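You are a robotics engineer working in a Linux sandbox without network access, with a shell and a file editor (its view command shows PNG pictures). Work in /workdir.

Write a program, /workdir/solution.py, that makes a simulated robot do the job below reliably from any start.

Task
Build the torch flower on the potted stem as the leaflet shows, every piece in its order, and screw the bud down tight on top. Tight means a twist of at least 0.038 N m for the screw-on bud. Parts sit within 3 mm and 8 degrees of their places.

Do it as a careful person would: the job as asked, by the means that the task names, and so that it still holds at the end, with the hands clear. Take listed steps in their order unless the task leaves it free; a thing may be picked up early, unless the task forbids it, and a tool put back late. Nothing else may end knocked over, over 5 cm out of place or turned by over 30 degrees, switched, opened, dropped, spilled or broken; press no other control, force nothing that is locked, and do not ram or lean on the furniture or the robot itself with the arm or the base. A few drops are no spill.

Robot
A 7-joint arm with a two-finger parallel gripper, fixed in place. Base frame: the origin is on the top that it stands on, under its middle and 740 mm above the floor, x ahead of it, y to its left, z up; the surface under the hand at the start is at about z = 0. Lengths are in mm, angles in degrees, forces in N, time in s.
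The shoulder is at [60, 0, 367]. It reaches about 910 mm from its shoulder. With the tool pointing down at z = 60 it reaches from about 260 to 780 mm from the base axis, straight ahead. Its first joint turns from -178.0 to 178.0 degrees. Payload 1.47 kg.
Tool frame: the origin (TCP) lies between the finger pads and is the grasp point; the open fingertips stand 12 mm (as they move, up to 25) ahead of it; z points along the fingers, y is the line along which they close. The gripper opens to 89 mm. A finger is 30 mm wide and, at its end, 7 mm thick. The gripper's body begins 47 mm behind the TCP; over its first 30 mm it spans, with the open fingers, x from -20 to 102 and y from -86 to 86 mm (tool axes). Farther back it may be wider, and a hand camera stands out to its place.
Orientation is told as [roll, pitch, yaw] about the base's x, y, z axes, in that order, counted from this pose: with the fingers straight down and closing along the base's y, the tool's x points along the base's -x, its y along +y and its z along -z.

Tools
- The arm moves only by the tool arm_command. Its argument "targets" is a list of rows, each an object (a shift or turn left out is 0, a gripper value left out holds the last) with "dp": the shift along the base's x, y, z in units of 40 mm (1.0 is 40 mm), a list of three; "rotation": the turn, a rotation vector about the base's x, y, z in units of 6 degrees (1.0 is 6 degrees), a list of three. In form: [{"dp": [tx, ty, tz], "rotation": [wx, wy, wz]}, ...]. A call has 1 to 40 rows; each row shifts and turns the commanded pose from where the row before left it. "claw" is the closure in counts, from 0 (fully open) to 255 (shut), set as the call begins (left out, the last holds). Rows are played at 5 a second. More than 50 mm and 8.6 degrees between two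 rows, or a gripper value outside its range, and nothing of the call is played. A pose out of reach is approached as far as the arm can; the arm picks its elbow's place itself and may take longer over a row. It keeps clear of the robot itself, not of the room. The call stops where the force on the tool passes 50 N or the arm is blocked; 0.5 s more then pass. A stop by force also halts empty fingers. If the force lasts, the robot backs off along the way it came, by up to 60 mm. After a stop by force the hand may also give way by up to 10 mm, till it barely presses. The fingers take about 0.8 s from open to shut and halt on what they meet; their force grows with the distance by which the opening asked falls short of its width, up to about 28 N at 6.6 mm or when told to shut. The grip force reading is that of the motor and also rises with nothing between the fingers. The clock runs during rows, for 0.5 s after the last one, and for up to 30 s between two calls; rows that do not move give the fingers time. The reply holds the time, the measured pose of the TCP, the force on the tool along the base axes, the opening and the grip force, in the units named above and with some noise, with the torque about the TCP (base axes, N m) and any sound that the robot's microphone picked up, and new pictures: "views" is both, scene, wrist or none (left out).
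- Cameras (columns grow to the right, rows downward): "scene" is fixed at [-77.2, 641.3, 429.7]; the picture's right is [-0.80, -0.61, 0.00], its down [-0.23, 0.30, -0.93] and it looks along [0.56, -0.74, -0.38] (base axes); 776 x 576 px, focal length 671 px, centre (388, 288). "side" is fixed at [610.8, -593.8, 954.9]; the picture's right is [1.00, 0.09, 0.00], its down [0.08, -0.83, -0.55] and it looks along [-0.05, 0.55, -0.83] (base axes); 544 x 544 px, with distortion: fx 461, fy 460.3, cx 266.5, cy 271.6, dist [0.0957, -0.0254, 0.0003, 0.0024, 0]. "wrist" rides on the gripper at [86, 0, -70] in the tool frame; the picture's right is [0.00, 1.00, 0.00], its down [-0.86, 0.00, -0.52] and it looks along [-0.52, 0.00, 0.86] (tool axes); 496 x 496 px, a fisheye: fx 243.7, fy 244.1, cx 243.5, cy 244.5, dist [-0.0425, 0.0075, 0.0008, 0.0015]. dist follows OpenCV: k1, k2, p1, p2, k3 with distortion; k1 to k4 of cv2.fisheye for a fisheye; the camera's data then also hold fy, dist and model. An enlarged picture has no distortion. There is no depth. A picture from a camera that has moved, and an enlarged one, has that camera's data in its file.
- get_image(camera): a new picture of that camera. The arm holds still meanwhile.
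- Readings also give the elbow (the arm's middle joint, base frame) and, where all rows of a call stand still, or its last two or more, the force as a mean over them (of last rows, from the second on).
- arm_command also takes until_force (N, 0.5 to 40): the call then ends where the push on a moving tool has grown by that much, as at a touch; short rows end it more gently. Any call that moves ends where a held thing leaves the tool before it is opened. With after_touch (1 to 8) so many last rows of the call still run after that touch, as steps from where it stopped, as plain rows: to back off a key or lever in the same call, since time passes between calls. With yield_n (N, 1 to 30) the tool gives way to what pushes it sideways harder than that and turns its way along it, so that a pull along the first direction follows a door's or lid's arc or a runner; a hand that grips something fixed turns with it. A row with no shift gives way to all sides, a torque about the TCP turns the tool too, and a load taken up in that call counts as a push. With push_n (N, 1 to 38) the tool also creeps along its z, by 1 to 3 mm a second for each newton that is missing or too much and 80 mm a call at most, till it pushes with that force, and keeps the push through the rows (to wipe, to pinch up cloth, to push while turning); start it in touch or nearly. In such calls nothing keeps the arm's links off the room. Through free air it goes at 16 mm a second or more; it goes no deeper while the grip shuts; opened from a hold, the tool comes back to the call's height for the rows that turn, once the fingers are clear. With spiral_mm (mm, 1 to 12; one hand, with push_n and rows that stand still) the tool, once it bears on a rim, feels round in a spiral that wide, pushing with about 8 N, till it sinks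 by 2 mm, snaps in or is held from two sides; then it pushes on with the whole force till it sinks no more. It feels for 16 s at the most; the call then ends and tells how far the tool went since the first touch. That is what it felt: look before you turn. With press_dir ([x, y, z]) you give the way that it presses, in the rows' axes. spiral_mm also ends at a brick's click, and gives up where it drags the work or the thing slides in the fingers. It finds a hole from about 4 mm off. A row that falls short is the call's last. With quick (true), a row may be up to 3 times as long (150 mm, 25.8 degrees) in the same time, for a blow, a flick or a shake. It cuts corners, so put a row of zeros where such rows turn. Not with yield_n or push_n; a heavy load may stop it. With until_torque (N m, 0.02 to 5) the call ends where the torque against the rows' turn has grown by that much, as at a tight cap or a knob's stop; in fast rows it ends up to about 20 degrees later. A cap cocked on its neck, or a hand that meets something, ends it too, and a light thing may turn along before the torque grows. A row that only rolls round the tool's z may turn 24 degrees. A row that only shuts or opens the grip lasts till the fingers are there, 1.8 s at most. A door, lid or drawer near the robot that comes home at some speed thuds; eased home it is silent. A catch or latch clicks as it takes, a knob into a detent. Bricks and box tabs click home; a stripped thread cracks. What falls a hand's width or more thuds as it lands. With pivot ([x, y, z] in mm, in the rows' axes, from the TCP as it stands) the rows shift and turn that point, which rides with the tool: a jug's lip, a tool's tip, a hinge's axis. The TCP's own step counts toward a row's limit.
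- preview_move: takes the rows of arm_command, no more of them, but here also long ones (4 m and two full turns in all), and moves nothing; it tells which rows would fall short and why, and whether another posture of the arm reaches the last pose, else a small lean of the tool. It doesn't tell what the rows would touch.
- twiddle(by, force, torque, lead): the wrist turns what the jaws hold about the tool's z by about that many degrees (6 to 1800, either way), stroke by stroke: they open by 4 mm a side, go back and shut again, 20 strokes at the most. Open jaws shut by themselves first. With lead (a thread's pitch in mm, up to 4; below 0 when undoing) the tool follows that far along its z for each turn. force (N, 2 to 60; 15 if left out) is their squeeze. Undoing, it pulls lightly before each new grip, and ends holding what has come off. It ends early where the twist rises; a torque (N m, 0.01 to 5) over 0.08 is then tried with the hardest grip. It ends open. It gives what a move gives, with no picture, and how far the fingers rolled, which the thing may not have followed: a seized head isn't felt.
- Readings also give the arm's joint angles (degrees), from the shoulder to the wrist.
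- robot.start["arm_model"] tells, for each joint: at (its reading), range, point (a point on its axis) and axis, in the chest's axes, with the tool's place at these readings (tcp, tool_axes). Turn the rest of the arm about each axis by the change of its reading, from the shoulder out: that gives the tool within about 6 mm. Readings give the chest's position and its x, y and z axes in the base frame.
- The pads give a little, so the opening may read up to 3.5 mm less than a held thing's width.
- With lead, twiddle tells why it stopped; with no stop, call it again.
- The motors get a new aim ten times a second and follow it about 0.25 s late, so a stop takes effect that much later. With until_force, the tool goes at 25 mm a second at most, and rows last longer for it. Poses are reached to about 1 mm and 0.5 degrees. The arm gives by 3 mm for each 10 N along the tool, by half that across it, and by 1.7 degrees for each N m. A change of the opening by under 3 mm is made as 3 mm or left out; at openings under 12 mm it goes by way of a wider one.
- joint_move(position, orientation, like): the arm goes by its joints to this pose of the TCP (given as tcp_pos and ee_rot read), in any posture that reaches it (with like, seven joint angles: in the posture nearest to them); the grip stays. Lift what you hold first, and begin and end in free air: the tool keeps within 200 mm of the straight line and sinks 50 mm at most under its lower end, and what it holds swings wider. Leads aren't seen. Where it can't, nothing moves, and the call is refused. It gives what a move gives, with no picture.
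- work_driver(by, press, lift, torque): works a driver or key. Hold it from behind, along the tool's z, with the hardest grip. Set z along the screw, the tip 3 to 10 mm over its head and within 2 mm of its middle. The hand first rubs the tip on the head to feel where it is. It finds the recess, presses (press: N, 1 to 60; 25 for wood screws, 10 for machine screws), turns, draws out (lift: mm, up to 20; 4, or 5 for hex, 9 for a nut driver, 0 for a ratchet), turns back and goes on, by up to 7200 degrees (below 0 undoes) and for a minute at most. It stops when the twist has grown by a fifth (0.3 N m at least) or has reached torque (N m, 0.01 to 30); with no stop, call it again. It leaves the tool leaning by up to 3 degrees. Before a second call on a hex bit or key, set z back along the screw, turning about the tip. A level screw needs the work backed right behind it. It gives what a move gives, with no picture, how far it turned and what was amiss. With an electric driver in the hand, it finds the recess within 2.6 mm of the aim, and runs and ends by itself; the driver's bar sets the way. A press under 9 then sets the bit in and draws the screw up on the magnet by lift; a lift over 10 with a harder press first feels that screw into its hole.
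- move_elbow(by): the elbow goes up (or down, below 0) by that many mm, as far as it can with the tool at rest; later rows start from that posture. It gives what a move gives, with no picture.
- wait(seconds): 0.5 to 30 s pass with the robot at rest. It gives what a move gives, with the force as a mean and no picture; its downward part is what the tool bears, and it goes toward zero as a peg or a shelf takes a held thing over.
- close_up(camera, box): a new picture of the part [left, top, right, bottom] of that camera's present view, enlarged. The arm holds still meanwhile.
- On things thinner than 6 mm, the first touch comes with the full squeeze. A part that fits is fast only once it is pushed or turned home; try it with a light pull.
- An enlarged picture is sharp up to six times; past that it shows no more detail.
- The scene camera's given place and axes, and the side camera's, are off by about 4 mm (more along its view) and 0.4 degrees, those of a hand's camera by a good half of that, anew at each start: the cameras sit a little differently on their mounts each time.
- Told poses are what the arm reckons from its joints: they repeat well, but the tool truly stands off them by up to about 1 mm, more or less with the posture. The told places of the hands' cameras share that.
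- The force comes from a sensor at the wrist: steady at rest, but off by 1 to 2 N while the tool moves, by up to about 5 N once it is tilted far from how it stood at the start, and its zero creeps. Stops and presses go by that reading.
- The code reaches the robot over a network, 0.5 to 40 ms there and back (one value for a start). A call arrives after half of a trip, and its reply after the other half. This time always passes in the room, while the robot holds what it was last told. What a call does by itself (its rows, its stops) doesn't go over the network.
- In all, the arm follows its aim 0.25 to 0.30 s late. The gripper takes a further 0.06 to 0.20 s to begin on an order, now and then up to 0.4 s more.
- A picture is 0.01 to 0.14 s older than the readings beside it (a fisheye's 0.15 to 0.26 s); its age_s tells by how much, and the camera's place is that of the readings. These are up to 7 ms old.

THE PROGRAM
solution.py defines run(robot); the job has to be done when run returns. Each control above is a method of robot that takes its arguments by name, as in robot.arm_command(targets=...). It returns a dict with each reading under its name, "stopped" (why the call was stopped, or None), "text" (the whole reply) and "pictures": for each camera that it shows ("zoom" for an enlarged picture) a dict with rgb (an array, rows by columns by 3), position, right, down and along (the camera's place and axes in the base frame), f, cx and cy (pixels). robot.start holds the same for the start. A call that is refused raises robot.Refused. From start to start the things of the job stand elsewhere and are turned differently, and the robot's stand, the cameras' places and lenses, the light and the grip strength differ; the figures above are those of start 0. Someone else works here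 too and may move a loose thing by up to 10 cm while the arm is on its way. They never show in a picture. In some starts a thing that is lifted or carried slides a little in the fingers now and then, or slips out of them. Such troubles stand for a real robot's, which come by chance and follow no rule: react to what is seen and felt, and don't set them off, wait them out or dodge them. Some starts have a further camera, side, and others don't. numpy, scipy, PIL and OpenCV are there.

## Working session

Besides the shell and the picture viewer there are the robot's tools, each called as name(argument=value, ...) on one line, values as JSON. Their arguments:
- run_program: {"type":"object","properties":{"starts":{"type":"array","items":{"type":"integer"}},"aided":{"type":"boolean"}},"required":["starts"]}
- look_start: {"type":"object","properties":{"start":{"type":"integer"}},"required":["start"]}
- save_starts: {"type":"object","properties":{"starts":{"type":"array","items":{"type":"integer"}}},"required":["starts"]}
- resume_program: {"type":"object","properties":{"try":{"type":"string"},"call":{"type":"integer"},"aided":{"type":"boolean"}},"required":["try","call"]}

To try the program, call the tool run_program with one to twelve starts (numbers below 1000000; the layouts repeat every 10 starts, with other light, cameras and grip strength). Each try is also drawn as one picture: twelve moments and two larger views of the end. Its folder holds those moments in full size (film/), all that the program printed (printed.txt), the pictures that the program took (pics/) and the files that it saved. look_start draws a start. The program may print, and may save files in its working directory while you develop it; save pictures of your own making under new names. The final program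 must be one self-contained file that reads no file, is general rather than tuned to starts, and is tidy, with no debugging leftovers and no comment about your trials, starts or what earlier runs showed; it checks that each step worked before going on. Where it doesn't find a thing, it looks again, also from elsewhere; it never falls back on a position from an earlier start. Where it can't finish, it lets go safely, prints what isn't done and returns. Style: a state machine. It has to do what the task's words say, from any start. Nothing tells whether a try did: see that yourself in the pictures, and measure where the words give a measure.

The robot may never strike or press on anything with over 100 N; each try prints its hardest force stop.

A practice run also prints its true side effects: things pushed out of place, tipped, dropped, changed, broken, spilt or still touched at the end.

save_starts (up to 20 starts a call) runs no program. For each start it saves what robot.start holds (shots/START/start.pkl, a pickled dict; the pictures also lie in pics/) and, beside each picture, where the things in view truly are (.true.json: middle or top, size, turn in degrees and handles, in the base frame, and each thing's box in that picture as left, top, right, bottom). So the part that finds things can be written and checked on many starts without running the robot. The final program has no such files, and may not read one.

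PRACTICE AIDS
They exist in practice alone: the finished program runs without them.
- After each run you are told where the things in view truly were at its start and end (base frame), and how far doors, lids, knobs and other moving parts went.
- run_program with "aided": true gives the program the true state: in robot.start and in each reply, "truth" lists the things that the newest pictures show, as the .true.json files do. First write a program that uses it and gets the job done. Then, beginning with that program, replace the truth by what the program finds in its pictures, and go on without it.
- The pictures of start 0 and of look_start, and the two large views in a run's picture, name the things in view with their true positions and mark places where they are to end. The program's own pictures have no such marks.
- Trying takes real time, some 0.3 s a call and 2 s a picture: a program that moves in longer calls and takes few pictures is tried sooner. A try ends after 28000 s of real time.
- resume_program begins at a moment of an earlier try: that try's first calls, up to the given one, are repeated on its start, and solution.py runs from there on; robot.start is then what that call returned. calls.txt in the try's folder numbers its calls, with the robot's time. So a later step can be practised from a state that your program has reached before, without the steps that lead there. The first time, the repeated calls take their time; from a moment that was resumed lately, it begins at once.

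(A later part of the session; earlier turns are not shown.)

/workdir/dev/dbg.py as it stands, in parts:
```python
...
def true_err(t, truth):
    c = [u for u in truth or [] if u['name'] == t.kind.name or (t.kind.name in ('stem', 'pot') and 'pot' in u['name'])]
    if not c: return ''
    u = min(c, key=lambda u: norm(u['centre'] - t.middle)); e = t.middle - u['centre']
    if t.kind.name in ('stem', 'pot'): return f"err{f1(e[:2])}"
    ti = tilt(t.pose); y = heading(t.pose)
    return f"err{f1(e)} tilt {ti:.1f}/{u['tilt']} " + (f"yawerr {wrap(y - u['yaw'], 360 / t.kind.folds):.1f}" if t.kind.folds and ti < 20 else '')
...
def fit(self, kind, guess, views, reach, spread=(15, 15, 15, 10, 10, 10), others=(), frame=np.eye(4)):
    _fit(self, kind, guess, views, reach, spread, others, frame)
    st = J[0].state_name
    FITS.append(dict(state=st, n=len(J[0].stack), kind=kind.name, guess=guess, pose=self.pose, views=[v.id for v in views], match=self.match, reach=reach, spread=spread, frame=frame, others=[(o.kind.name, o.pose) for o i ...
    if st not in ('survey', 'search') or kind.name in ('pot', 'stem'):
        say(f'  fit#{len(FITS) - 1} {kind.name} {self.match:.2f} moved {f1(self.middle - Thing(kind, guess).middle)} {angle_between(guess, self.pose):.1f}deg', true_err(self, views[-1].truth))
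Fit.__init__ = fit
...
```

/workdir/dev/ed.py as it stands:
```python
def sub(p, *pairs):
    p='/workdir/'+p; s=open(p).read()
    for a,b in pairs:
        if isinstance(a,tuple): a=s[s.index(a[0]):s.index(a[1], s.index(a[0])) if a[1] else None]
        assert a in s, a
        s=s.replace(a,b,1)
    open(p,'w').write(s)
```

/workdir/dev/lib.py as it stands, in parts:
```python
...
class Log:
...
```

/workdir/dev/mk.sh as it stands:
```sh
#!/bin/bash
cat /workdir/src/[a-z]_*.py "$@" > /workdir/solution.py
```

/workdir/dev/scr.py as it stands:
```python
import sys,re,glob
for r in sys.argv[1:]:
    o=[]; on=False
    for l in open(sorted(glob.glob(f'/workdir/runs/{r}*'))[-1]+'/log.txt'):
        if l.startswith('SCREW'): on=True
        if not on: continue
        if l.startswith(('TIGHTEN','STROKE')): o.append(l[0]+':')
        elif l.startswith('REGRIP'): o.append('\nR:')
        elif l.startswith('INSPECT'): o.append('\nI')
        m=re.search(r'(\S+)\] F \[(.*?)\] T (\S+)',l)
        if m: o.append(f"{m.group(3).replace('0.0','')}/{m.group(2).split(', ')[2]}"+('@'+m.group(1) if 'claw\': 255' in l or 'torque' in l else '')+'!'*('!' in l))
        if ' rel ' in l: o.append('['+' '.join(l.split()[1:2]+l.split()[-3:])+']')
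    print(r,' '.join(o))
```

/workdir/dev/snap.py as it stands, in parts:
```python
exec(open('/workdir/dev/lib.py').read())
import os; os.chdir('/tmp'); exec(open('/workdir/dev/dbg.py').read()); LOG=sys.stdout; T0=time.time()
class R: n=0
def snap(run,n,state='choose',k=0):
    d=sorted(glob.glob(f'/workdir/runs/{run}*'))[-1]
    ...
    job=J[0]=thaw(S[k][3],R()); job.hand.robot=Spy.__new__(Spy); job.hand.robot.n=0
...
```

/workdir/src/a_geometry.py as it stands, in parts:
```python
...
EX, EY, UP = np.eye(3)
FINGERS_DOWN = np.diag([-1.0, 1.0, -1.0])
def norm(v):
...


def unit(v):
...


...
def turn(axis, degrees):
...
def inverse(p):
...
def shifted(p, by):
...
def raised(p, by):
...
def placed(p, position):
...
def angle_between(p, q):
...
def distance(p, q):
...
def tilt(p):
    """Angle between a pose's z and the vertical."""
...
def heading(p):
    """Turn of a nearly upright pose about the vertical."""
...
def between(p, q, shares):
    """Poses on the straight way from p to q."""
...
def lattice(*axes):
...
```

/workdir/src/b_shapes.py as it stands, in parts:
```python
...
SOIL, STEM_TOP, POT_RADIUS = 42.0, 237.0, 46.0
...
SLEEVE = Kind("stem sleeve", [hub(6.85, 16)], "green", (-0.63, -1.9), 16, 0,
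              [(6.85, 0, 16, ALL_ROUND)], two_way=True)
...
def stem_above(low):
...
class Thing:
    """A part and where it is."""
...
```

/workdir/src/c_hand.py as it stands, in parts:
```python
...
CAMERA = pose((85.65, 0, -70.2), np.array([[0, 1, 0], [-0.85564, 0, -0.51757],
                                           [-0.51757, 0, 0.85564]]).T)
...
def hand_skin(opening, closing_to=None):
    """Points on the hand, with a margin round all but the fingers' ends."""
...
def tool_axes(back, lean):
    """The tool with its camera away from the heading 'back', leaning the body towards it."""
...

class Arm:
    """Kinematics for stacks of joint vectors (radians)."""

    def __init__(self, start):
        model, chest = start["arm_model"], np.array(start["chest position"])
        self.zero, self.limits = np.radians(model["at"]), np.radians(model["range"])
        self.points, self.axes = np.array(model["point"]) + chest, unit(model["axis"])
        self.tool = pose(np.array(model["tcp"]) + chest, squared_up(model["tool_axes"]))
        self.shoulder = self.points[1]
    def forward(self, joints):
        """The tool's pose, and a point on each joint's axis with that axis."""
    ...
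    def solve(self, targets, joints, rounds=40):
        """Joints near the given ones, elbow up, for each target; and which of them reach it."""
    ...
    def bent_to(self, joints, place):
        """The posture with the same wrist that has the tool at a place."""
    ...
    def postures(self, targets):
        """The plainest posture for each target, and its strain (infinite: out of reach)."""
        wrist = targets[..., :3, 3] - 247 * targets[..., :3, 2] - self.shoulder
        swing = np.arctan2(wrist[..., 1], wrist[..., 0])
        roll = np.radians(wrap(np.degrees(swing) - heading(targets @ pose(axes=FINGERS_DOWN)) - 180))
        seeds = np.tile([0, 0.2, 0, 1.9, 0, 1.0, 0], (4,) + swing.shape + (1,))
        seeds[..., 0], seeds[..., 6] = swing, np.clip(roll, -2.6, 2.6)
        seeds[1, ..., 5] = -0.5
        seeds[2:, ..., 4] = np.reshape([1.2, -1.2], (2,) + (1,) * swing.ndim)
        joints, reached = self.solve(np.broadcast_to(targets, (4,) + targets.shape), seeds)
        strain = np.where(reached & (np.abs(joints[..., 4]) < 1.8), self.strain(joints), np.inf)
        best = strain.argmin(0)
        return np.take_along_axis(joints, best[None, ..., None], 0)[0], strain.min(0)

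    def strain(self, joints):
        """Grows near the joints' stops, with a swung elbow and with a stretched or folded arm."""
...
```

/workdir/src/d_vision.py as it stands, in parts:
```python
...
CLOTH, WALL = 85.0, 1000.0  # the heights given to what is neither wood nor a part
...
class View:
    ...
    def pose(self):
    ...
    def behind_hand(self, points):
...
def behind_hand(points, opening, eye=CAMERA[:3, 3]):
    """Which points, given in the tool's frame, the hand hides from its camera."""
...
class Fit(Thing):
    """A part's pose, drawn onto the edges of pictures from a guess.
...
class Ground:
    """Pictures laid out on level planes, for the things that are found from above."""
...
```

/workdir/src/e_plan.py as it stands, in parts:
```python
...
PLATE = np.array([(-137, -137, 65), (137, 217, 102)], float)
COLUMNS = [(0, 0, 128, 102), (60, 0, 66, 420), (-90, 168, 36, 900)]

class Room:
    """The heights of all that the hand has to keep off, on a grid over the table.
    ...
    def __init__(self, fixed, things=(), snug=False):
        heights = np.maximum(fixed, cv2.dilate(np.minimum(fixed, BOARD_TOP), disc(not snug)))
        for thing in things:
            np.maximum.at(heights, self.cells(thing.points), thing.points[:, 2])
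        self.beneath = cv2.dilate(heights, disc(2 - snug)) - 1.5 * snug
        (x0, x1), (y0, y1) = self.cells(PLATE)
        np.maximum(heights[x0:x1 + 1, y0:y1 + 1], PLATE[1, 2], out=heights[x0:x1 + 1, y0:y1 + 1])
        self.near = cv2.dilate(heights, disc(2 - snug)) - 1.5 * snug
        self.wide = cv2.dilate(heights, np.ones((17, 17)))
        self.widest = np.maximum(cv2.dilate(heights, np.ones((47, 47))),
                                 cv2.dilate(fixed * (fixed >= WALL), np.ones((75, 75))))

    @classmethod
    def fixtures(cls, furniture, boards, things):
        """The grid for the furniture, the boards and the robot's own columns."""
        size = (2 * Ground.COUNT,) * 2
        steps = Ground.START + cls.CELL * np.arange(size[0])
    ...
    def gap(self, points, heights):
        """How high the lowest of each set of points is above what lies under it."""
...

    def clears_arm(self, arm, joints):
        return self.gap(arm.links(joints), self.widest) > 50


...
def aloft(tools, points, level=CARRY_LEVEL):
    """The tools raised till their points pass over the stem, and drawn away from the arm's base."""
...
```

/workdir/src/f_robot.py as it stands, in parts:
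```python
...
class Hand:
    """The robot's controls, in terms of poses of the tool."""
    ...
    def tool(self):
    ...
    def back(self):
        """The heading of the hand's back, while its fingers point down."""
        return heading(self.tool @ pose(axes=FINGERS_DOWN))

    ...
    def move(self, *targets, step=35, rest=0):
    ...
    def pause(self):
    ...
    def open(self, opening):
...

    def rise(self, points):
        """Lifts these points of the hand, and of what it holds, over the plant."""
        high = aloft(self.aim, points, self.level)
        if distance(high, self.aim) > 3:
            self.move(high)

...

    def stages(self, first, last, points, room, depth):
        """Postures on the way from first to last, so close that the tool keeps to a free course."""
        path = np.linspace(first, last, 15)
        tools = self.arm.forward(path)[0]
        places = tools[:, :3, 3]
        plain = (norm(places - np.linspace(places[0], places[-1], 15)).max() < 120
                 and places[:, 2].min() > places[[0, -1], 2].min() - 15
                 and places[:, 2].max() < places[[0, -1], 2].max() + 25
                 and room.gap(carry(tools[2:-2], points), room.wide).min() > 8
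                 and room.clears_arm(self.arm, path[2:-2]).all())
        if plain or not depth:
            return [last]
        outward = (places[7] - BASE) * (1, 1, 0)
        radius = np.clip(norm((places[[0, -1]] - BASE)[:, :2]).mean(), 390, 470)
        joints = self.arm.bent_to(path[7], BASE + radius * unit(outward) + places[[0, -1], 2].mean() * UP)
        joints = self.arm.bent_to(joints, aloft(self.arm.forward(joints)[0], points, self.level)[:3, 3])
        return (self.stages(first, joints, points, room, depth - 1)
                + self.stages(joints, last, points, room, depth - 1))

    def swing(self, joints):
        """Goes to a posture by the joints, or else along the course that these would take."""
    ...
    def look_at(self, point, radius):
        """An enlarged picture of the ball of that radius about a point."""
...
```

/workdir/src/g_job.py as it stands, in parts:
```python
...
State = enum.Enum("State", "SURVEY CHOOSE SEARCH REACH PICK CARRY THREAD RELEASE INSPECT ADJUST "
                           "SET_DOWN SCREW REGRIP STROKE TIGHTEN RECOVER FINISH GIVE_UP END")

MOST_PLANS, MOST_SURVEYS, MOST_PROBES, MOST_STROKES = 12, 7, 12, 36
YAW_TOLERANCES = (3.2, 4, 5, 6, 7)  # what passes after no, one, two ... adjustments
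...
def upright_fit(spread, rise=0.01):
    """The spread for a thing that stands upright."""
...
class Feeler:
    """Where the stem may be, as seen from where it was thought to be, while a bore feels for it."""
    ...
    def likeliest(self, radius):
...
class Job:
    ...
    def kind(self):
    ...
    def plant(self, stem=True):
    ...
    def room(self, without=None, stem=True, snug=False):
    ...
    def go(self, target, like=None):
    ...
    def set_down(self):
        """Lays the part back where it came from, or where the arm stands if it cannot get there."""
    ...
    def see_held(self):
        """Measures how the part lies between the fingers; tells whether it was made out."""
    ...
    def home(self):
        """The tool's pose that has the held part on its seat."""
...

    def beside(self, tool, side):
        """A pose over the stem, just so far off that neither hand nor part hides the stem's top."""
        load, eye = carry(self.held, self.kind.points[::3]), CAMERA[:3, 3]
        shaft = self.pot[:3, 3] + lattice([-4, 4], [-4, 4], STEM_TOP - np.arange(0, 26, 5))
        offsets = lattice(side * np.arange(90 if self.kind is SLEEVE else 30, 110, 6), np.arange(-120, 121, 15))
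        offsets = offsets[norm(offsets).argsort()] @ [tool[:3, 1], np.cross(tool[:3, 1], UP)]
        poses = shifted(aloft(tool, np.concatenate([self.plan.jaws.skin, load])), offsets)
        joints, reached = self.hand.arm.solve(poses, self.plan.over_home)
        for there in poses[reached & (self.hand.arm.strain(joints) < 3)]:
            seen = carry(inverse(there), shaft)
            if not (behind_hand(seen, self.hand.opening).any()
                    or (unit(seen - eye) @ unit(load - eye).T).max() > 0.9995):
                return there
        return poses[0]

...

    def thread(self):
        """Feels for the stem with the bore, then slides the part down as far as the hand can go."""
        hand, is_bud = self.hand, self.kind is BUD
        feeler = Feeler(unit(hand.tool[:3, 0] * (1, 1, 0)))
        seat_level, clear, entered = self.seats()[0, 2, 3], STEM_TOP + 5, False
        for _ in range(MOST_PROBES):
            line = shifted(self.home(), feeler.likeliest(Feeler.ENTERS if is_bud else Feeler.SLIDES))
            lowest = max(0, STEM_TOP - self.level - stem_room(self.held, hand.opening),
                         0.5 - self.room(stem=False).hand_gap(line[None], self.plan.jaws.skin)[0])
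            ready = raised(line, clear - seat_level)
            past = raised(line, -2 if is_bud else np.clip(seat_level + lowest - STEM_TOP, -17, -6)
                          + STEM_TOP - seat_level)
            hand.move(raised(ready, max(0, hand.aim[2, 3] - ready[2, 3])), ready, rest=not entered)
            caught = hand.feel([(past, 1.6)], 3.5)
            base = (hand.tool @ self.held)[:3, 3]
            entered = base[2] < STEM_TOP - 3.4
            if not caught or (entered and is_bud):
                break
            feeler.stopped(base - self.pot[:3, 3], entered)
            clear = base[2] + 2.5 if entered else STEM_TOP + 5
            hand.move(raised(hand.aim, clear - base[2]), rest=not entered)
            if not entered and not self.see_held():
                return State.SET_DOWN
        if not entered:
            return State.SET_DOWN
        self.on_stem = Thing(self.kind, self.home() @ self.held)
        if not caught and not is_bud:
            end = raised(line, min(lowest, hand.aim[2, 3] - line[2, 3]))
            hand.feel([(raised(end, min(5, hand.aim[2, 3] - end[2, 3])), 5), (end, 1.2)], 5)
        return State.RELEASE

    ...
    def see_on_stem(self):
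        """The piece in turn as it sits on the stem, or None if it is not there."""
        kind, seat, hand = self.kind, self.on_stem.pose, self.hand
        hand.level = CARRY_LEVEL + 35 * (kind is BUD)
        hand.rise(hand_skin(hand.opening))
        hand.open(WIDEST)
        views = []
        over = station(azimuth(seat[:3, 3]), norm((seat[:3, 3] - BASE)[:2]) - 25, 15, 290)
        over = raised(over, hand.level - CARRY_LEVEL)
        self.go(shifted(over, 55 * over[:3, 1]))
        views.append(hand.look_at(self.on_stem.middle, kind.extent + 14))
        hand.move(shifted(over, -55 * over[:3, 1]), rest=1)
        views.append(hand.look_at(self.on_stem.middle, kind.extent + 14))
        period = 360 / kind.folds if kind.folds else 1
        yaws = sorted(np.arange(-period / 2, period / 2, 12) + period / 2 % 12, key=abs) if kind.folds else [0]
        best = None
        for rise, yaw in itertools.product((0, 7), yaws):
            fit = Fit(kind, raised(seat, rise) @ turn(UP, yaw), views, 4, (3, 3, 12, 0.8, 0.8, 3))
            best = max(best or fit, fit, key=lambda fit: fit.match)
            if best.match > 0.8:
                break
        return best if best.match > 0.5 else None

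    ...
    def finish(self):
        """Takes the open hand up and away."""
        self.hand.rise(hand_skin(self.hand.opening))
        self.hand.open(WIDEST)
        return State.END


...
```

```bash
cd /workdir && cat > /tmp/e.py <<'E'
exec(open('dev/ed.py').read())
sub('src/e_plan.py',
("""COLUMNS = [""","""SHELF_DEPTH, SHELF_CLEAR = 240.0, 550.0  # a shelf hangs on the wall; the arm's axis keeps this low
COLUMNS = ["""),
("""                                 cv2.dilate(fixed * (fixed >= WALL), np.ones((75, 75))))
""","""                                 cv2.dilate(fixed * (fixed >= WALL), np.ones((75, 75))))
        free = Ground.START + 10 * self.CELL * np.argwhere(fixed[::10, ::10] < WALL)
        ways = turn(UP, np.arange(-100, 101, 2))[:, :3, 0]
        depths = np.percentile(free @ ways[:, :2].T, 99.5, axis=0)
        self.to_wall, self.wall = ways[depths.argmin()], depths.min()
"""),
("""    def clears_arm(self, arm, joints):
        return self.gap(arm.links(joints), self.widest) > 50
""","""    def headroom(self, links):
        before_shelf = np.maximum(self.wall - SHELF_DEPTH - links @ self.to_wall, 0)
        return (SHELF_CLEAR + before_shelf - links[..., 2]).min(-1)

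    def clears_arm(self, arm, joints):
        links = arm.links(joints)
        return (self.gap(links, self.widest) > 50) & (self.headroom(links) > -6)
"""))
sub('src/f_robot.py',
(("    def rise(self, points):","    def stages("),
'''    def overhead(self, tool, like, points, room):
        """A pose and posture with these points over the plant, as far as the shelf allows."""
        high = aloft(tool, points, self.level)
        joints = self.arm.solve(high, like)[0]
        high = raised(high, min(room.headroom(self.arm.links(joints)), 0))
        return high, *self.arm.solve(high, joints)

    def rise(self, room, points=None):
        """Lifts the hand, or these points of it and of what it holds, over the plant."""
        points = hand_skin(self.opening) if points is None else points
        high = self.overhead(self.aim, self.joints, points, room)[0]
        if distance(high, self.aim) > 3:
            self.move(high)

    def travel(self, target, like, room, load=np.zeros((0, 3))):
        """Goes up, across over the plant and down to a pose, with the arm's posture near like."""
        points = np.concatenate([hand_skin(self.opening)[::2], load])
        self.rise(room, points)
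        high, last, reached = self.overhead(target, like, points, room)
        if not reached:
            raise Blocked
        for joints in self.stages(self.joints, last, points, room, 3):
            self.swing(joints)
        self.move(high, target, rest=1)

'''),
("""        joints = self.arm.bent_to(joints, aloft(self.arm.forward(joints)[0], points, self.level)[:3, 3])
""","""        high = self.overhead(self.arm.forward(joints)[0], joints, points, room)[0]
        joints = self.arm.bent_to(joints, high[:3, 3])
"""),
('''        return heading(self.tool @ pose(axes=FINGERS_DOWN))''','''        return back_of(self.tool)'''))
sub('src/c_hand.py',
("""class Arm:""",'''def back_of(tool):
    return heading(tool @ pose(axes=FINGERS_DOWN))


class Arm:'''),
("heading(targets @ pose(axes=FINGERS_DOWN))","back_of(targets)"))
sub('src/g_job.py',
(("    def beside(self, tool, side):","    def thread(self):"),
'''    def lookout(self, tool, side):
        """A pose over the stem, just so far off that neither hand nor part hides the stem's top."""
        arm, load, eye = self.hand.arm, carry(self.held, self.kind.points[::3]), CAMERA[:3, 3]
        shaft = self.pot[:3, 3] + lattice([-4, 4], [-4, 4], STEM_TOP - np.arange(0, 26, 5))
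        least = 90 if self.kind is SLEEVE else 30
        offsets = lattice(side * np.arange(least, 110, 6), np.arange(-120, 121, 15))
        offsets = offsets[norm(offsets).argsort()] @ [tool[:3, 1], np.cross(tool[:3, 1], UP)]
        for leaning in between(tool, placed(tool_axes(back_of(tool), 25), tool[:3, 3]), (0, 0.35, 0.7, 1)):
            poses = shifted(self.over_stem(leaning), offsets)
            joints, reached = arm.solve(poses, self.plan.over_home)
            for there in poses[reached & (arm.strain(joints) < 3)]:
                seen = carry(inverse(there), shaft)
                if not (behind_hand(seen, self.hand.opening).any()
                        or (unit(seen - eye) @ unit(load - eye).T).max() > 0.9995):
                    return there
        return self.over_stem(tool)

    def over_stem(self, tool):
        return aloft(tool, np.concatenate([self.plan.jaws.skin, carry(self.held, self.kind.points)]))

    def carry(self):
        """Brings the part over the stem, and measures both as they stand."""
        hand = self.hand
        tip = self.pot[:3, 3] + (STEM_TOP - 10) * UP
        self.go(self.lookout(self.plan.home, 1), self.plan.over_home)
        views = [hand.look_at(tip, 20)]
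        if not self.see_held() or angle_between(self.home(), self.plan.home) > 40:
            return State.SET_DOWN
        hand.move(self.lookout(self.home(), -1), rest=1)
        views.append(hand.look_at(tip, 20))
        top = stem_above(max(self.level + 2, 210))
        stem = Fit(top, self.pot, views, 1.6, upright_fit(1, 0.5))
        if stem.match < 0.75:
            stem = max(stem, Fit(top, self.pot, views, 5, upright_fit(4, 0.5)), key=lambda fit: fit.match)
        if stem.match < 0.5:
            return self.lose_stem()
        self.pot = pose((*stem.pose[:2, 3], 0))
        return State.THREAD

    def lose_stem(self):
        self.set_down()
        return State.SURVEY

'''),
("""        feeler = Feeler(unit(hand.tool[:3, 0] * (1, 1, 0)))
""","""        hand.move(self.over_stem(self.home()))
        feeler = Feeler(np.cross(hand.tool[:3, 1], UP))
"""),
("feeler.likeliest(Feeler.ENTERS if is_bud else Feeler.SLIDES))","feeler.likeliest(Feeler.SLIDES * (1 + is_bud)))"),
("""            hand.move(raised(ready, max(0, hand.aim[2, 3] - ready[2, 3])), ready, rest=not entered)
""","""            hand.move(ready, rest=not entered)
"""),
("""        if not entered:
            return State.SET_DOWN
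        self.on_stem = Thing(self.kind, self.home()""","""        if not entered:
            return self.lose_stem()
        self.on_stem = Thing(self.kind, self.home()"""),
("""        hand.rise(hand_skin(hand.opening))""","""        hand.rise(self.room())"""),
("""        self.hand.rise(hand_skin(self.hand.opening))""","""        self.hand.rise(self.room())"""),
("MOST_PLANS, MOST_SURVEYS, MOST_PROBES, MOST_STROKES = 12, 7, 12, 36","MOST_PLANS, MOST_SURVEYS, MOST_PROBES, MOST_STROKES = 12, 10, 12, 36"))
sub('dev/dbg.py',("true_err(self, views[-1].truth))","true_err(self, views[-1].truth if views else None))"))
E
python /tmp/e.py && bash dev/mk.sh dev/dbg.py && cat > /tmp/t.py <<'E'
exec(open('/workdir/dev/snap.py').read())
for r in ('029_start65','030_start60','030_start69','031_start76','031_start77','031_start78'):
    job=snap(r,1); t0=time.time(); room=job.room(); print(r,room.to_wall,room.wall,time.time()-t0)
for k in (0,2,3):
    job=snap('031_start77',13,'carry',k)
    for s in (1,-1): p=job.lookout(job.plan.home,s); print(180-tilt(p),p[:3,3]-job.plan.home[:3,3])
E
python /tmp/t.py; python dev/lg.py 031_start76 "CHOOSE 5" "CHOOSE 6" | cut -c1-200; python dev/scr.py 031_start76; python dev/lg.py 031_start78 "CHOOSE 11" "CHOOSE 12" | cut -c1-200;
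```

```text
029_start65 [-0.1  1.   0. ] 677.9408645541127 0.026380300521850586
030_start60 [0.6 0.8 0. ] 680.4899584008032 0.02769160270690918
030_start69 [ 0. -1.  0.] 700.0000000000002 0.0237576961517334
031_start76 [1.  0.1 0. ] 689.3259318156267 0.023736953735351562
031_start77 [0.6 0.8 0. ] 682.310458327208 0.023767471313476562
031_start78 [-0.2  1.   0. ] 686.3024175292302 0.02266097068786621
67.24999999999999 [ 65.1 -16.2  38.8]
89.99999999999999 [ -56.5 -104.8   63. ]
86.74999999999999 [-29.4  99.7  64.2]
86.74999999999999 [98.5 33.4 64.2]
86.75 [-20.6 101.9  64.2]
53.5 [ 48.6 -13.1  41.8]

CHOOSE 5 stem sleeve
  plan cost 5.4 lean 38 wtilt 38 contact 9.7 drop 0 brush 0.0 width 13.7 pick [298.9,-132.8,48.8] |REACH
  fit#282 stem sleeve 0.03 moved [-0.3,0.1,0.0] 0.0deg err[50.8,-76.1,-1.0] tilt 0.1/0 |SEARCH
  found stem sleeve NONE 0.1s
CHOOSE 5 stem sleeve |SEARCH |SURVEY
   !REFUSED joint_move {[-107.3,375.8,316.2]} it found no way there; nothing moved
  fit#283 pot 0.91 moved [0.8,-0.0,-0.0] 0.0deg err[0.1,0.2]
  found stem sleeve 1.00 [248.5,-52.0,24.9] err[0.5,-0.0,-1.1] tilt 0.2/0  0.7s
  lens [0.7,-0.4,1.4] [-0.01,-0.01] pot [346.1,-336.8]
CHOOSE 5 stem sleeve
  plan cost 7.7 lean -36 wtilt 36 contact 8.3 drop 1 brush 0.0 width 13.7 pick [253.4,-52.9,50.4] |REACH
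  fit#291 stem sleeve 1.00 moved [0.0,0.2,-0.0] 0.2deg err[0.5,0.2,-1.1] tilt 0.3/0 |PICK |CARRY
  fit#292 stem sleeve 0.91 moved [-0.4,0.1,1.0] 0.4deg err[0.3,0.7,-0.4] tilt 0.3/0
  fit#293 stem 0.93 moved [-0.7,0.7,-0.2] 0.0deg err[-0.5,0.9] |THREAD |RELEASE |INSPECT
  fit#294 stem sleeve 0.85 moved [0.6,-0.8,-0.0] 0.4deg err[0.1,0.1,-0.0] tilt 0.3/0
031_start76 -3/1.7 -3/1.5 -3/1.4 -3/1.3 -2/1.2 -2/1.3 -1/1.4 
R: -1/1.5 -2/1.4 -2/1.5 -1/1.4 -2/1.4 -2/1.5@275.9 -2/3.8 [0 -69.0 rel 22.0] S: -2/4.3@275.3 
R: -2/1.1 -2/1.0 -2/1.1 -2/1.1 -2/1.1 -2/1.1 -1/1.3@276.0 -1/3.6 [229 -70.0 rel 154.0] S: -2/3.8@275.3 
R: -2/1.0 -2/1.2 -2/1.2 -2/1.1 -2/1.1 -2/1.1 -1/1.3@276.1 -1/3.7 [460 -70.0 rel 283.0] S: -1/4.2@275.6 
R: -2/0.7 -2/1.2 -3/1.1 -3/1.2 -3/1.1 -3/1.2 -3/1.6@276.5 -2/3.5 [689 -70.0 rel 53.0] S: -2/4.0@275.7 
R: -2/1.1 -2/1.3 -1/1.0 -2/1.0 -1/1.0 -1/1.0 -1/1.1@276.7 /3.5 [919 -70.0 rel 184.0] S: -1/4.3@275.8 
R: -2/0.8 -1/1.5 -2/1.2 -2/1.2 -2/1.3 -2/1.3 -2/1.3@275.3 -2/3.6 [1150 -71.0 rel 314.0] S: -2/1.0@274.8 
R: -2/1.1 -2/1.1 -2/1.2 -2/1.2 -2/1.1 -2/1.2 -2/1.3@276.1 -2/3.7 [1380 -71.0 rel 83.0] S: -1/4.9@275.5 
R: -2/1.4 -2/1.5 -1/1.1 -1/1.2 -1/1.1 -2/1.1 /1.3@276.8 -1/5.8 [1610 -71.0 rel 214.0] S: -1/4.5@276.2 
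R: -1/1.4 -2/1.2 -1/0.9 -1/0.9 -1/1.0 -1/0.9 -2/1.2@276.7 -1/3.5 [1840 -71.0 rel 343.0] S: -2/4.4@276.1 
R: -1/1.0 -1/1.3 -1/1.2 -1/1.2 -2/1.2 -2/1.2 -3/1.4@275.9 -2/3.5 [2070 -71.0 rel 113.0] S: -2/3.8@275.8 
R: -1/1.3 -2/1.3 -1/1.2 -2/1.2 -2/1.2 -1/1.5@275.6 -2/3.5 [2125 -71.0 rel 58.0] T: -3/5.3 -2/5.5 /5.3 -2/5.1 -1/4.8 /4.6 /4.9 /4.8 
R: -2/1.0 -1/1.0 -1/1.0 -2/0.9 -1/0.9 /1.1@275.6 -6/3.5 [2153 -73.0 rel 34.0] T: -4/5.2 1/5.3 2/4.8 1/4.6 1/4.7 4/4.3 2/4.4 3/4.5 
R: -1/1.3 -2/1.6 -2/1.6 -2/1.5 -2/1.5 /1.6@275.8 -1/3.9 [2170 -80.0 rel 25.0] T: -5/7.6 /6.5 1/6.0 4/6.0 4/5.5 3/5.7 /6.2 1/6.8 
R: -2/1.1 -2/1.3 -1/1.4 -2/1.4 -1/1.3 -1/1.3@273.3 -4/3.9 [2188 -95.0 rel 22.0] T: -6/7.1 5/6.5 8/5.9 -1/1.0 -1/1.0 
I -2/1.1 -2/1.2 -5/1.3 -4/1.1 -3/1.2 -2/1.2

CHOOSE 11 medium petal cup
  plan cost 4.4 lean 30 wtilt 30 contact 11.0 drop 0 brush 0.0 width 45.4 pick [577.2,232.6,55.6] |REACH
  fit#351 medium petal cup 0.99 moved [1.0,-0.3,0.4] 1.7deg err[1.4,-0.9,0.1] tilt 0.5/0 yawerr 2.9 |PICK |CARRY
   c512 713s arm_c {7} [578.4,233.1,300.1] F [-0.8,-0.1,0.1] T -0.01 w 37.6 ! row 7: the held thing left the tool
  !EXC Slipped() |SEARCH
  found medium petal cup 0.93 [609.8,246.8,34.1] err[0.8,-0.2,-0.9] tilt 0.1/0 yawerr 2.1 0.5s
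CHOOSE 11 medium petal cup
  plan cost 4.5 lean 38 wtilt 38 contact 11.0 drop 0 brush 0.0 width 45.4 pick [606.3,242.0,56.9] |REACH
  fit#353 medium petal cup 0.99 moved [-1.3,-1.1,-0.6] 0.9deg err[-0.6,-1.3,-1.4] tilt 0.1/0 yawerr 2.9 |PICK |CARRY
  fit#354 medium petal cup 1.00 moved [0.2,-0.7,0.4] 1.0deg err[0.7,-0.5,-1.6] tilt 0.7/0 yawerr 1.8
  fit#355 stem 0.84 moved [-0.2,0.6,-0.2] 0.0deg err[0.7,-0.4] |THREAD |RELEASE |INSPECT
  fit#356 medium petal cup 0.94 moved [-0.4,-0.3,-0.9] 2.2deg err[0.2,-0.7,-0.9] tilt 0.5/0 yawerr 0.6
```

```bash
cd /workdir && cat dev/yaws.py; python dev/lg.py 030_start69 "CHOOSE 1" "CHOOSE 3" | cut -c1-200; python dev/yaws.py 030_start69; grep -h "found ribbon" runs/0[23]*/log.txt | awk '{print $5,$6,$7,$12}' | sort | uniq | head -40
```

```text
import pickle,glob,sys,numpy as np
d=pickle.load(open(sorted(glob.glob(f'/workdir/runs/{sys.argv[1]}*'))[-1]+'/log.pkl','rb'))
last=None
for i,v in enumerate(d['views']):
    T=[u for u in v['truth'] or [] if 'board' not in u['name'] and np.hypot(*(np.array(u['centre'][:2])-d['pot'][:2,3]))<10]
    if not T: continue
    T.sort(key=lambda u:u['centre'][2]*('pot' not in u['name']))
    s=' '.join(f"{u['name'][:4]}{u['centre'][2]:.0f}:{u['yaw']:.0f}" for u in T if 'sleeve' not in u['name'] and 'moss' not in u['name'])
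    if s!=last and (len(sys.argv)<3 or v['state'] in sys.argv[2:]): print(i,v['state'][:4],s)
    last=s

CHOOSE 1 ribbon bow
  plan cost 10.3 lean 38 wtilt 38 contact 4.1 drop 51 brush 0.0 width 66.4 pick [423.3,-378.0,26.5] |REACH
  fit#170 ribbon bow 0.57 moved [0.5,0.5,0.6] 1.2deg err[2.4,-2.3,0.1] tilt 1.2/180 yawerr -179.6 |PICK |CARRY
  fit#175 ribbon bow 0.83 moved [2.0,-0.1,2.0] 17.0deg err[1.5,-1.3,-0.1] tilt 1.6/180 yawerr 179.6
  fit#187 stem 0.90 moved [0.8,-0.0,-0.1] 0.0deg err[-1.1,-1.8] |THREAD
   c280 306s arm_c {14,uf3.5} [343.6,-369.3,253.1] F [-0.7,1.9,0.2] T 0.09 w 62.8 ! row 13: force |RELEASE |INSPECT
  fit#188 ribbon bow 0.86 moved [0.8,0.2,-0.8] 7.2deg err[1.7,-1.7,-0.8] tilt 0.5/180 yawerr 180.0
CHOOSE 2 leaf pair
  plan cost 7.0 lean 62 wtilt 62 contact 6.2 drop 0 brush 0.0 width 16 pick [582.7,-313.3,45.6] |REACH
  fit#189 leaf pair 0.97 moved [-0.3,0.1,-0.2] 0.2deg err[-0.5,-2.0,-0.2] tilt 0.2/0 yawerr 0.0 |PICK |CARRY
  fit#190 leaf pair 0.91 moved [0.0,-0.4,0.1] 2.1deg err[-1.5,-1.1,-1.0] tilt 2.2/0 yawerr -0.5
  fit#191 stem 0.91 moved [1.0,-1.1,0.0] 0.0deg err[-1.0,-1.9] |THREAD |RELEASE |INSPECT
  fit#192 leaf pair 0.92 moved [-0.1,-0.1,-0.1] 0.3deg err[-1.1,-2.1,-0.0] tilt 0.1/0 yawerr 0.3
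1 surv weig118:123
115 insp weig118:123 ribb57:-83
118 carr weig118:123 ribb57:-90
121 insp weig118:123 ribb57:-90 leaf71:-83
142 insp weig118:123 ribb57:-90 leaf71:-83 leaf101:6
154 insp weig118:123 ribb57:-90 leaf71:-83 leaf101:6 caly129:-120
160 insp weig118:123 ribb57:-90 leaf71:-83 leaf101:6 caly129:-120 larg142:176
166 insp weig118:123 ribb57:-90 leaf71:-83 leaf101:6 caly128:-120 larg142:176 medi157:-158
172 insp weig118:123 ribb57:-90 leaf71:-83 leaf101:6 caly128:-120 larg142:176 medi157:-158 smal176:-88
178 insp weig118:123 ribb57:-90 leaf71:-83 leaf101:6 caly128:-120 larg142:176 medi157:-158 smal176:-88 wide196:-61
184 insp weig118:123 ribb57:-90 leaf71:-83 leaf101:6 caly128:-120 larg142:176 medi157:-158 smal176:-88 wide196:-61 medi212:-160
190 insp weig118:123 ribb57:-90 leaf71:-83 leaf101:6 caly128:-120 larg142:176 medi157:-158 smal176:-88 wide196:-61 medi212:-160 narr227:-166
196 insp weig118:123 ribb57:-90 leaf71:-83 leaf101:6 caly128:-120 larg142:176 medi157:-158 smal176:-88 wide196:-61 medi212:-160 narr227:-166 scre260:-1
199 regr weig118:123 ribb57:-90 leaf71:-83 leaf101:6 caly128:-120 larg142:176 medi157:-158 smal176:-88 wide196:-61 medi212:-160 narr227:-166 scre259:128
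201 regr weig118:122 ribb57:-90 leaf71:-83 leaf101:6 caly128:-120 larg142:176 medi157:-158 smal176:-89 wide196:-61 medi212:-160 narr227:-167 scre259:-102
203 regr weig118:122 ribb57:-90 leaf71:-83 leaf101:6 caly128:-120 larg142:176 medi157:-158 smal176:-89 wide196:-61 medi212:-160 narr227:-167 scre258:29
205 regr weig118:122 ribb57:-91 leaf71:-83 leaf101:5 caly128:-121 larg142:175 medi157:-158 smal176:-89 wide196:-61 medi212:-160 narr227:-167 scre257:159
207 regr weig118:122 ribb57:-91 leaf71:-84 leaf101:5 caly128:-121 larg142:175 medi157:-159 smal176:-89 wide196:-62 medi212:-161 narr227:-167 scre257:-71
209 regr weig118:122 ribb57:-91 leaf71:-84 leaf101:5 caly128:-121 larg142:175 medi157:-159 smal176:-89 wide196:-62 medi212:-161 narr227:-167 scre256:59
211 regr weig118:122 ribb57:-91 leaf71:-84 leaf101:5 caly128:-121 larg142:175 medi157:-159 smal176:-89 wide196:-62 medi212:-161 narr227:-167 scre255:-171
213 regr weig118:122 ribb57:-91 leaf71:-84 leaf101:5 caly128:-121 larg142:175 medi157:-159 smal176:-89 wide196:-62 medi212:-161 narr227:-167 scre255:-39
215 regr weig118:121 ribb57:-91 leaf71:-84 leaf101:5 caly128:-121 larg142:175 medi157:-159 smal176:-90 wide196:-62 medi212:-161 narr227:-168 scre254:91
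217 regr weig118:121 ribb57:-91 leaf71:-84 leaf101:5 caly128:-121 larg142:175 medi157:-159 smal176:-90 wide196:-62 medi212:-161 narr227:-168 scre254:36
218 regr weig118:121 ribb57:-91 leaf71:-84 leaf101:5 caly128:-121 larg142:175 medi157:-159 smal176:-90 wide196:-62 medi212:-161 narr227:-168 scre254:13
219 insp weig118:121 ribb57:-92 leaf71:-85 leaf101:4 caly128:-122 larg142:174 medi157:-160 smal176:-90 wide196:-63 medi212:-162 narr227:-169 scre254:-3
0.1s   
4.4s   
[193.5, -240.6, 15.1] 22.5/22
[193.5, -241.7, 15.3] 22.4/22
[2.1, 308.0, 22.9] 0.2/0
[210.9, 180.4, 14.8] 22.9/23
[255.3, 326.9, 14.5] 21.8/22
[256.4, 326.9, 14.4] 21.8/22
[259.4, -237.0, 23.4] 0.1/0
[275.0, 158.2, 24.3] 0.0/0
[277.1, 156.8, 23.6] 0.2/0
[300.5, 282.7, 23.5] 0.1/0
[331.7, 287.5, 12.6] 90.5/90
[332.2, 287.8, 11.9] 90.1/90
[420.9, -377.8, 5.5] 0.0/180
[73.7, 310.5, 23.8] 0.2/0
```

```bash
cd /workdir && python dev/lg.py 030_start69 "c279 " "c303 " j | cut -c1-200; python - <<'E'
import pickle,json,glob
d=pickle.load(open('runs/030_start69/log.pkl','rb'))
for i in range(113,123):
    v=d['views'][i]; print(i,v['state'],[(u['name'][:6],list(map(float,u['centre'])),u['yaw'],u['tilt']) for u in v['truth'] or [] if u['name'][:4] in('ribb','moss','weig')])
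for s in range(10):
    T={}
    for f in glob.glob(f'/workdir/shots/{s}/pics/*.true.json'):
        d=json.load(open(f)); d=d if isinstance(d,list) else [v for v in d.values() if isinstance(v,list)][0]
        for t in d: T[t['name'],tuple(t['centre'])]=t.get('tilt')
    print(s,[(k[0][:9],v) for k,v in T.items() if v and v>3])
E
```

```text
   c279 303s arm_c {4} [343.0,-369.6,268.6] F [-0.9,0.9,0.1] T 0.08 w 64.0 [-37,26,-3,94,-23,92,146]
   c280 306s arm_c {14,uf3.5} [343.6,-369.3,253.1] F [-0.7,1.9,0.2] T 0.09 w 62.8 [-37,28,-4,95,-23,90,146] ! row 13: force
   c281 307s arm_c {1} [343.4,-369.0,255.8] F [-0.1,2.2,-0.5] T 0.15 w 62.4 [-37,27,-4,95,-23,90,146]
   c282 308s arm_c {2} [343.4,-369.0,255.8] F [-0.3,2.2,-0.5] T 0.14 w 62.4 [-37,27,-4,95,-23,90,146]
   c283 310s arm_c {6,uf3.5} [343.8,-369.0,247.9] F [0.0,2.0,0.1] T 0.1 w 62.4 [-37,28,-4,96,-23,89,146]
   c284 316s arm_c {27,uf5} [344.0,-369.2,135.0] F [0.4,2.4,0.6] T 0.07 w 62.4 [-36,38,-5,99,-22,76,151] |RELEASE
   c285 317s arm_c {1,claw: 30} [343.5,-369.4,134.8] F [-0.8,1.4,-0.6] T 0.12 w 78.0 [-37,38,-5,99,-22,76,151]
   c286 318s arm_c {4} [372.7,-369.0,169.1] F [-0.9,1.1,-0.1] T 0.08 w 78.0 [-36,39,-3,92,-22,83,150] |INSPECT
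   c287 320s arm_c {4} [372.0,-368.7,283.1] F [-1.1,1.0,-0.4] T 0.08 w 78.0 [-34,30,-4,86,-21,96,145]
   c288 321s arm_c {1,claw: 0} [372.8,-369.2,283.2] F [-0.8,1.2,-0.2] T 0.1 w 88.9 [-34,30,-4,86,-21,96,145]
   c289 325s joint {[281.5,-382.3,289.9]} [281.4,-382.0,289.6] F [0.2,0.4,0.0] T -0.02 w 88.9 [-60,-12,0,141,3,36,-10]
   c290 326s arm_c {3} [281.5,-382.2,289.7] F [0.2,0.4,-0.1] T -0.03 w 88.9 [-60,-12,0,141,3,36,-10]
   c292 327s arm_c {5} [369.0,-316.3,289.7] F [-0.1,0.2,0.1] T -0.01 w 88.9 [-55,-12,10,141,0,36,8]
  fit#188 ribbon bow 0.86 moved [0.8,0.2,-0.8] 7.2deg err[1.7,-1.7,-0.8] tilt 0.5/180 yawerr 180.0
CHOOSE 2 leaf pair
  plan cost 7.0 lean 62 wtilt 62 contact 6.2 drop 0 brush 0.0 width 16 pick [582.7,-313.3,45.6] |REACH
   c294 331s arm_c {1,claw: 183} [369.0,-316.3,289.7] F [0.0,0.4,0.1] T -0.02 w 25.7 [-55,-12,10,141,0,36,8]
   c295 333s joint {[544.0,-308.2,287.3]} [543.9,-307.7,286.8] F [1.2,-0.9,-1.5] T 0.1 w 25.7 [-54,24,1,130,-62,-46,26]
   c296 336s arm_c {9} [543.5,-308.2,66.1] F [0.9,-0.8,-1.4] T 0.09 w 25.7 [-50,62,0,118,-44,-62,0]
  fit#189 leaf pair 0.97 moved [-0.3,0.1,-0.2] 0.2deg err[-0.5,-2.0,-0.2] tilt 0.2/0 yawerr 0.0 |PICK
   c298 336s arm_c {1} [543.6,-308.1,66.3] F [1.1,-0.5,-1.4] T 0.06 w 25.7 [-50,62,0,118,-44,-62,0]
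   c299 340s arm_c {15,uf4.0} [582.3,-313.3,45.8] F [0.6,-0.4,-1.3] T 0.04 w 25.7 [-49,68,2,108,-42,-58,1] the forearm leant on something,up to 18 N
   c300 341s arm_c {1,claw: 255} [582.6,-313.8,45.9] F [0.5,-0.2,-1.2] T 0.02 w 15.6 [-49,68,2,108,-42,-58,1] the forearm leant on something,up to 20 N
   c301 342s arm_c {4,uf12} [581.4,-314.1,59.8] F [1.5,-0.4,-1.8] T 0.02 w 15.6 [-49,65,2,110,-42,-57,2] the forearm leant on something,up to 19 N |CARRY
   c302 344s arm_c {7} [582.1,-313.9,289.9] F [1.5,-0.1,-1.5] T -0.03 w 15.6 [-55,27,6,123,-62,-41,29]
113 carry [('weight', [341.0, -368.0, 118.0], 123.0, 0), ('moss d', [341.0, -368.0, 47.0], 136.0, 0), ('ribbon', [367.0, -339.0, 269.0], -90.0, 180)]
114 carry [('weight', [341.0, -368.0, 118.0], 123.0, 0), ('moss d', [341.0, -368.0, 47.0], 136.0, 0), ('ribbon', [368.0, -399.0, 268.0], -90.0, 178)]
115 inspect [('weight', [341.0, -368.0, 118.0], 123.0, 0), ('moss d', [341.0, -369.0, 47.0], 136.0, 0), ('ribbon', [339.0, -368.0, 57.0], -83.0, 180)]
116 inspect [('weight', [341.0, -368.0, 118.0], 123.0, 0), ('moss d', [341.0, -369.0, 47.0], 136.0, 0), ('ribbon', [339.0, -368.0, 57.0], -83.0, 180)]
117 reach [('weight', [341.0, -368.0, 118.0], 123.0, 0), ('moss d', [341.0, -369.0, 47.0], 136.0, 0), ('ribbon', [339.0, -368.0, 57.0], -83.0, 180)]
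118 carry [('weight', [342.0, -369.0, 118.0], 123.0, 0), ('moss d', [342.0, -370.0, 47.0], 135.0, 0), ('ribbon', [340.0, -370.0, 57.0], -90.0, 180)]
119 carry [('weight', [342.0, -369.0, 118.0], 123.0, 0), ('moss d', [342.0, -370.0, 47.0], 135.0, 0), ('ribbon', [340.0, -370.0, 57.0], -90.0, 180)]
120 carry [('weight', [342.0, -369.0, 118.0], 123.0, 0), ('moss d', [342.0, -370.0, 47.0], 135.0, 0), ('ribbon', [340.0, -370.0, 57.0], -90.0, 180)]
121 inspect [('weight', [342.0, -369.0, 118.0], 123.0, 0), ('moss d', [342.0, -370.0, 47.0], 135.0, 0), ('ribbon', [340.0, -370.0, 57.0], -90.0, 180)]
122 inspect [('weight', [342.0, -369.0, 118.0], 123.0, 0), ('moss d', [342.0, -370.0, 47.0], 135.0, 0), ('ribbon', [340.0, -370.0, 57.0], -90.0, 180)]
0 [('leaf pair', 33), ('leaf pair', 5), ('screw-on ', 88)]
1 [('leaf pair', 57), ('stem slee', 90), ('screw-on ', 103)]
2 [('leaf pair', 32), ('screw-on ', 88)]
3 [('leaf pair', 24), ('screw-on ', 88)]
4 [('ribbon bo', 23), ('leaf pair', 29), ('leaf pair', 42), ('wide peta', 5), ('narrow pe', 43), ('screw-on ', 77)]
5 [('leaf pair', 66), ('screw-on ', 97)]
6 [('ribbon bo', 22), ('leaf pair', 5), ('screw-on ', 88)]
7 [('ribbon bo', 90), ('screw-on ', 97)]
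8 [('ribbon bo', 22), ('medium wh', 25), ('narrow pe', 70), ('screw-on ', 88)]
9 [('ribbon bo', 180), ('stem slee', 90), ('screw-on ', 90)]
```

```bash
cd /workdir && grep -c "leant" runs/02[5-9]*/log.txt runs/03*/log.txt | grep -v ":0"; grep -H "leant" runs/02[5-9]*/log.txt runs/03*/log.txt | sed -E "s/runs.//; s/.log.txt: +/ /; s/\{.*\} //; s/ F \[.* w / /" | cut -c1-190; cat > /tmp/t.py <<'E'
exec(open('/workdir/dev/lib.py').read())
L=Log('030_start69'); arm=Arm(L.d['arm']); j=np.radians([-49,68,2,108,-42,-58,1])
tool,P,A=arm.forward(j); print(P,A); B=arm.links(j); print(np.c_[B,norm(B[:,:2]-(341,-368))])
print(L.d['arm'])
E
python /tmp/t.py
```

```text
runs/029_start66/log.txt:5
runs/030_start69/log.txt:3
runs/031_start76/log.txt:1
runs/031_start77/log.txt:1
029_start66 c195 202s arm_c [341.9, -150.5, 48.0] 24.5 [-43, 47, 2, 109, 18, 79, -168] the forearm leant on something, up to 8 N
029_start66 c221 245s joint [475.5, -237.6, 288.4] 23.1 [-12, 37, 1, 82, -36, 107, 136] ! the arm was blocked (hand on something outside); the commanded pose is now the measured one the wris
029_start66 c222 246s arm_c [473.6, -236.3, 291.1] 23.1 [-12, 37, 0, 81, -35, 108, 135] ! stopped in row 2: the arm was blocked (hand on something outside); the commanded pose is now the mea
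029_start66 c223 248s arm_c [473.6, -236.3, 291.1] 23.1 [-12, 37, 0, 81, -35, 108, 135] the wrist leant on something, up to 6 N hardest press of base, trunk or arm so far: 49 N
029_start66 c224 250s joint [436.8, -225.8, 290.3] 23.1 [-19, -9, 2, 140, -51, 49, 107] the wrist leant on something, up to 6 N hardest press of base, trunk or arm so far: 49 N
030_start69 c299 340s arm_c [582.3, -313.3, 45.8] 25.7 [-49, 68, 2, 108, -42, -58, 1] the forearm leant on something, up to 18 N
030_start69 c300 341s arm_c [582.6, -313.8, 45.9] 15.6 [-49, 68, 2, 108, -42, -58, 1] the forearm leant on something, up to 20 N
030_start69 c301 342s arm_c [581.4, -314.1, 59.8] 15.6 [-49, 65, 2, 110, -42, -57, 2] the forearm leant on something, up to 19 N
031_start76 c201 217s arm_c [341.9, -149.7, 46.6] 24.8 [-43, 47, 2, 109, 18, 78, -169] the forearm leant on something, up to 6 N
031_start77 c192 211s joint [400.5, 209.6, 338.4] 15.2 [44, 18, -2, 95, -16, 106, 56] ! the arm was blocked (forearm on something outside); the commanded pose is now the measured one the for
[[  60.1     0.2   367.1 ]
 [  60.1     0.2   367.1 ]
 [ 238.34 -204.91  476.85]
 [ 252.55 -218.49  428.23]
 [ 328.17 -286.79   92.15]
 [ 328.17 -286.79   92.15]
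 [ 448.64 -299.76  114.24]] [[ 0.    0.    1.  ]
 [ 0.75  0.66 -0.  ]
 [ 0.61 -0.7   0.37]
 [ 0.75  0.67  0.03]
 [ 0.07 -0.03 -1.  ]
 [ 0.11  0.99 -0.02]
 [ 0.88 -0.11 -0.47]]
[[ 252.55 -218.49  428.23  173.72]
 [ 265.16 -229.87  372.22  157.58]
 [ 277.76 -241.25  316.21  141.65]
 [ 290.36 -252.64  260.19  125.99]
 [ 302.97 -264.02  204.18  110.71]
 [ 315.57 -275.41  148.16   96.02]
 [ 328.17 -286.79   92.15   82.21]
 [ 400.18 -293.76  139.98   94.94]
 [ 365.05 -289.41  158.61   82.18]
 [ 346.61 -288.1   125.38   80.09]
 [ 364.18 -290.27  116.07   81.11]]
{'arm_model': {'at': [-73.57, -5.11, 2.22, 120.56, 0.25, 64.47, 108.58], 'range': [[-175.0, 175.0], [-116.0, 118.0], [-175.0, 175.0], [-3.0, 181.0], [-175.0, 175.0], [-95.0, 178.0], [-175.0, 175.0]], 'point': [[60.0, 0.0, 0.0], [60.0, 0.0, 0.0], [52.6, 25.0, 291.9], [69.3, -24.5, 296.5], [178.6, -349.2, 219.3], [178.6, -349.2, 219.3], [202.8, -421.4, 122.5]], 'axis': [[0.0, 0.0, 1.0], [0.9592, 0.2828, 0.0], [-0.0252, 0.0855, 0.996], [0.9476, 0.3196, -0.0034], [0.2872, -0.8561, -0.4297], [0.9481, 0.3178, 0.0004], [0.0009, -0.0013, -1.0]], 'slides': [False, False, False, False, False, False, False], 'tcp': [202.9, -421.6, -27.3], 'tool_axes': [[-1.0, 0.0009, -0.0009], [0.0009, 1.0, -0.0013], [0.0009, -0.0013, -1.0]]}, 'chest position': [0.1, 0.2, 367.1]}
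```

```bash
cd /workdir && cat > dev/armpix.py <<'E'


def run(robot):
    import pickle
    hand, out = Hand(robot), []
    room = Room(np.zeros((1040, 1040), np.float32))
    for j in ([10, 5, 0, 120, 0, 30, 0], [0, 10, 0, 130, 90, 70, 0], [0, 10, 0, 130, -90, 70, 0], [-10, 25, 0, 140, 0, -50, 0], [-45, 10, 0, 130, 0, 0, 0], [45, 10, 0, 120, 0, 10, 0]):
        try: hand.swing(np.radians(j))
        except Exception as e: print(j, repr(e))
        hand.pause()
        out.append((hand.joints, [robot.get_image(camera=c)['pictures'][c] for c in ('scene', 'side')]))
    pickle.dump(out, open('armpix.pkl', 'wb'))
E
python - <<'E'
exec(open('/workdir/dev/lib.py').read())
arm=Arm(Log('030_start69').d['arm'])
for j in ([10, 5, 0, 120, 0, 30, 0], [0, 10, 0, 130, 90, 70, 0], [0, 10, 0, 130, -90, 70, 0], [-10, 25, 0, 140, 0, -50, 0], [-45, 10, 0, 130, 0, 0, 0], [45, 10, 0, 120, 0, 10, 0],[-43,47,2,109,18,78,-169]):
    t,P,A=arm.forward(np.radians(j)); print(t[:3,3],P[5],A[5],A[4])
print(arm.links(np.radians(j)))
E
```

```text
[627.44 100.19 330.02] [456.84  70.16 521.46] [-0.17  0.98 -0.  ] [ 0.81  0.14 -0.57]
[542.38 206.02 314.57] [442.22   0.21 433.98] [0.77 0.   0.64] [ 0.64 -0.   -0.77]
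[ 542.45 -205.61  314.63] [442.22   0.21 433.98] [-0.77 -0.   -0.64] [ 0.64 -0.   -0.77]
[ 641.8  -102.38  264.37] [389.94 -57.95 299.68] [ 0.17  0.98 -0.  ] [ 0.25 -0.04 -0.97]
[ 483.62 -423.37  293.9 ] [ 330.31 -270.    433.98] [ 0.71  0.71 -0.  ] [ 0.45 -0.45 -0.77]
[506.77 446.81 345.68] [353.4  293.5  485.76] [-0.71  0.71 -0.  ] [ 0.54  0.54 -0.64]
[ 347.6  -151.23   47.13] [ 406.12 -303.31  247.35] [0.84 0.52 0.15] [ 0.32 -0.25 -0.91]
[[ 244.19 -169.03  528.57]
 [ 271.17 -191.41  481.7 ]
 [ 298.16 -213.79  434.83]
 [ 325.15 -236.17  387.96]
 [ 352.14 -258.55  341.09]
 [ 379.13 -280.93  294.22]
 [ 406.12 -303.31  247.35]
 [ 421.67 -303.95  162.09]
 [ 436.13 -333.74  184.53]
 [ 421.12 -318.53  215.94]
 [ 413.9  -303.63  204.72]]
```

```bash
cd /workdir && sed -i 's/, \[45, 10, 0, 120, 0, 10, 0\]//' dev/armpix.py && bash dev/mk.sh dev/armpix.py
```

```text
(no output)
```

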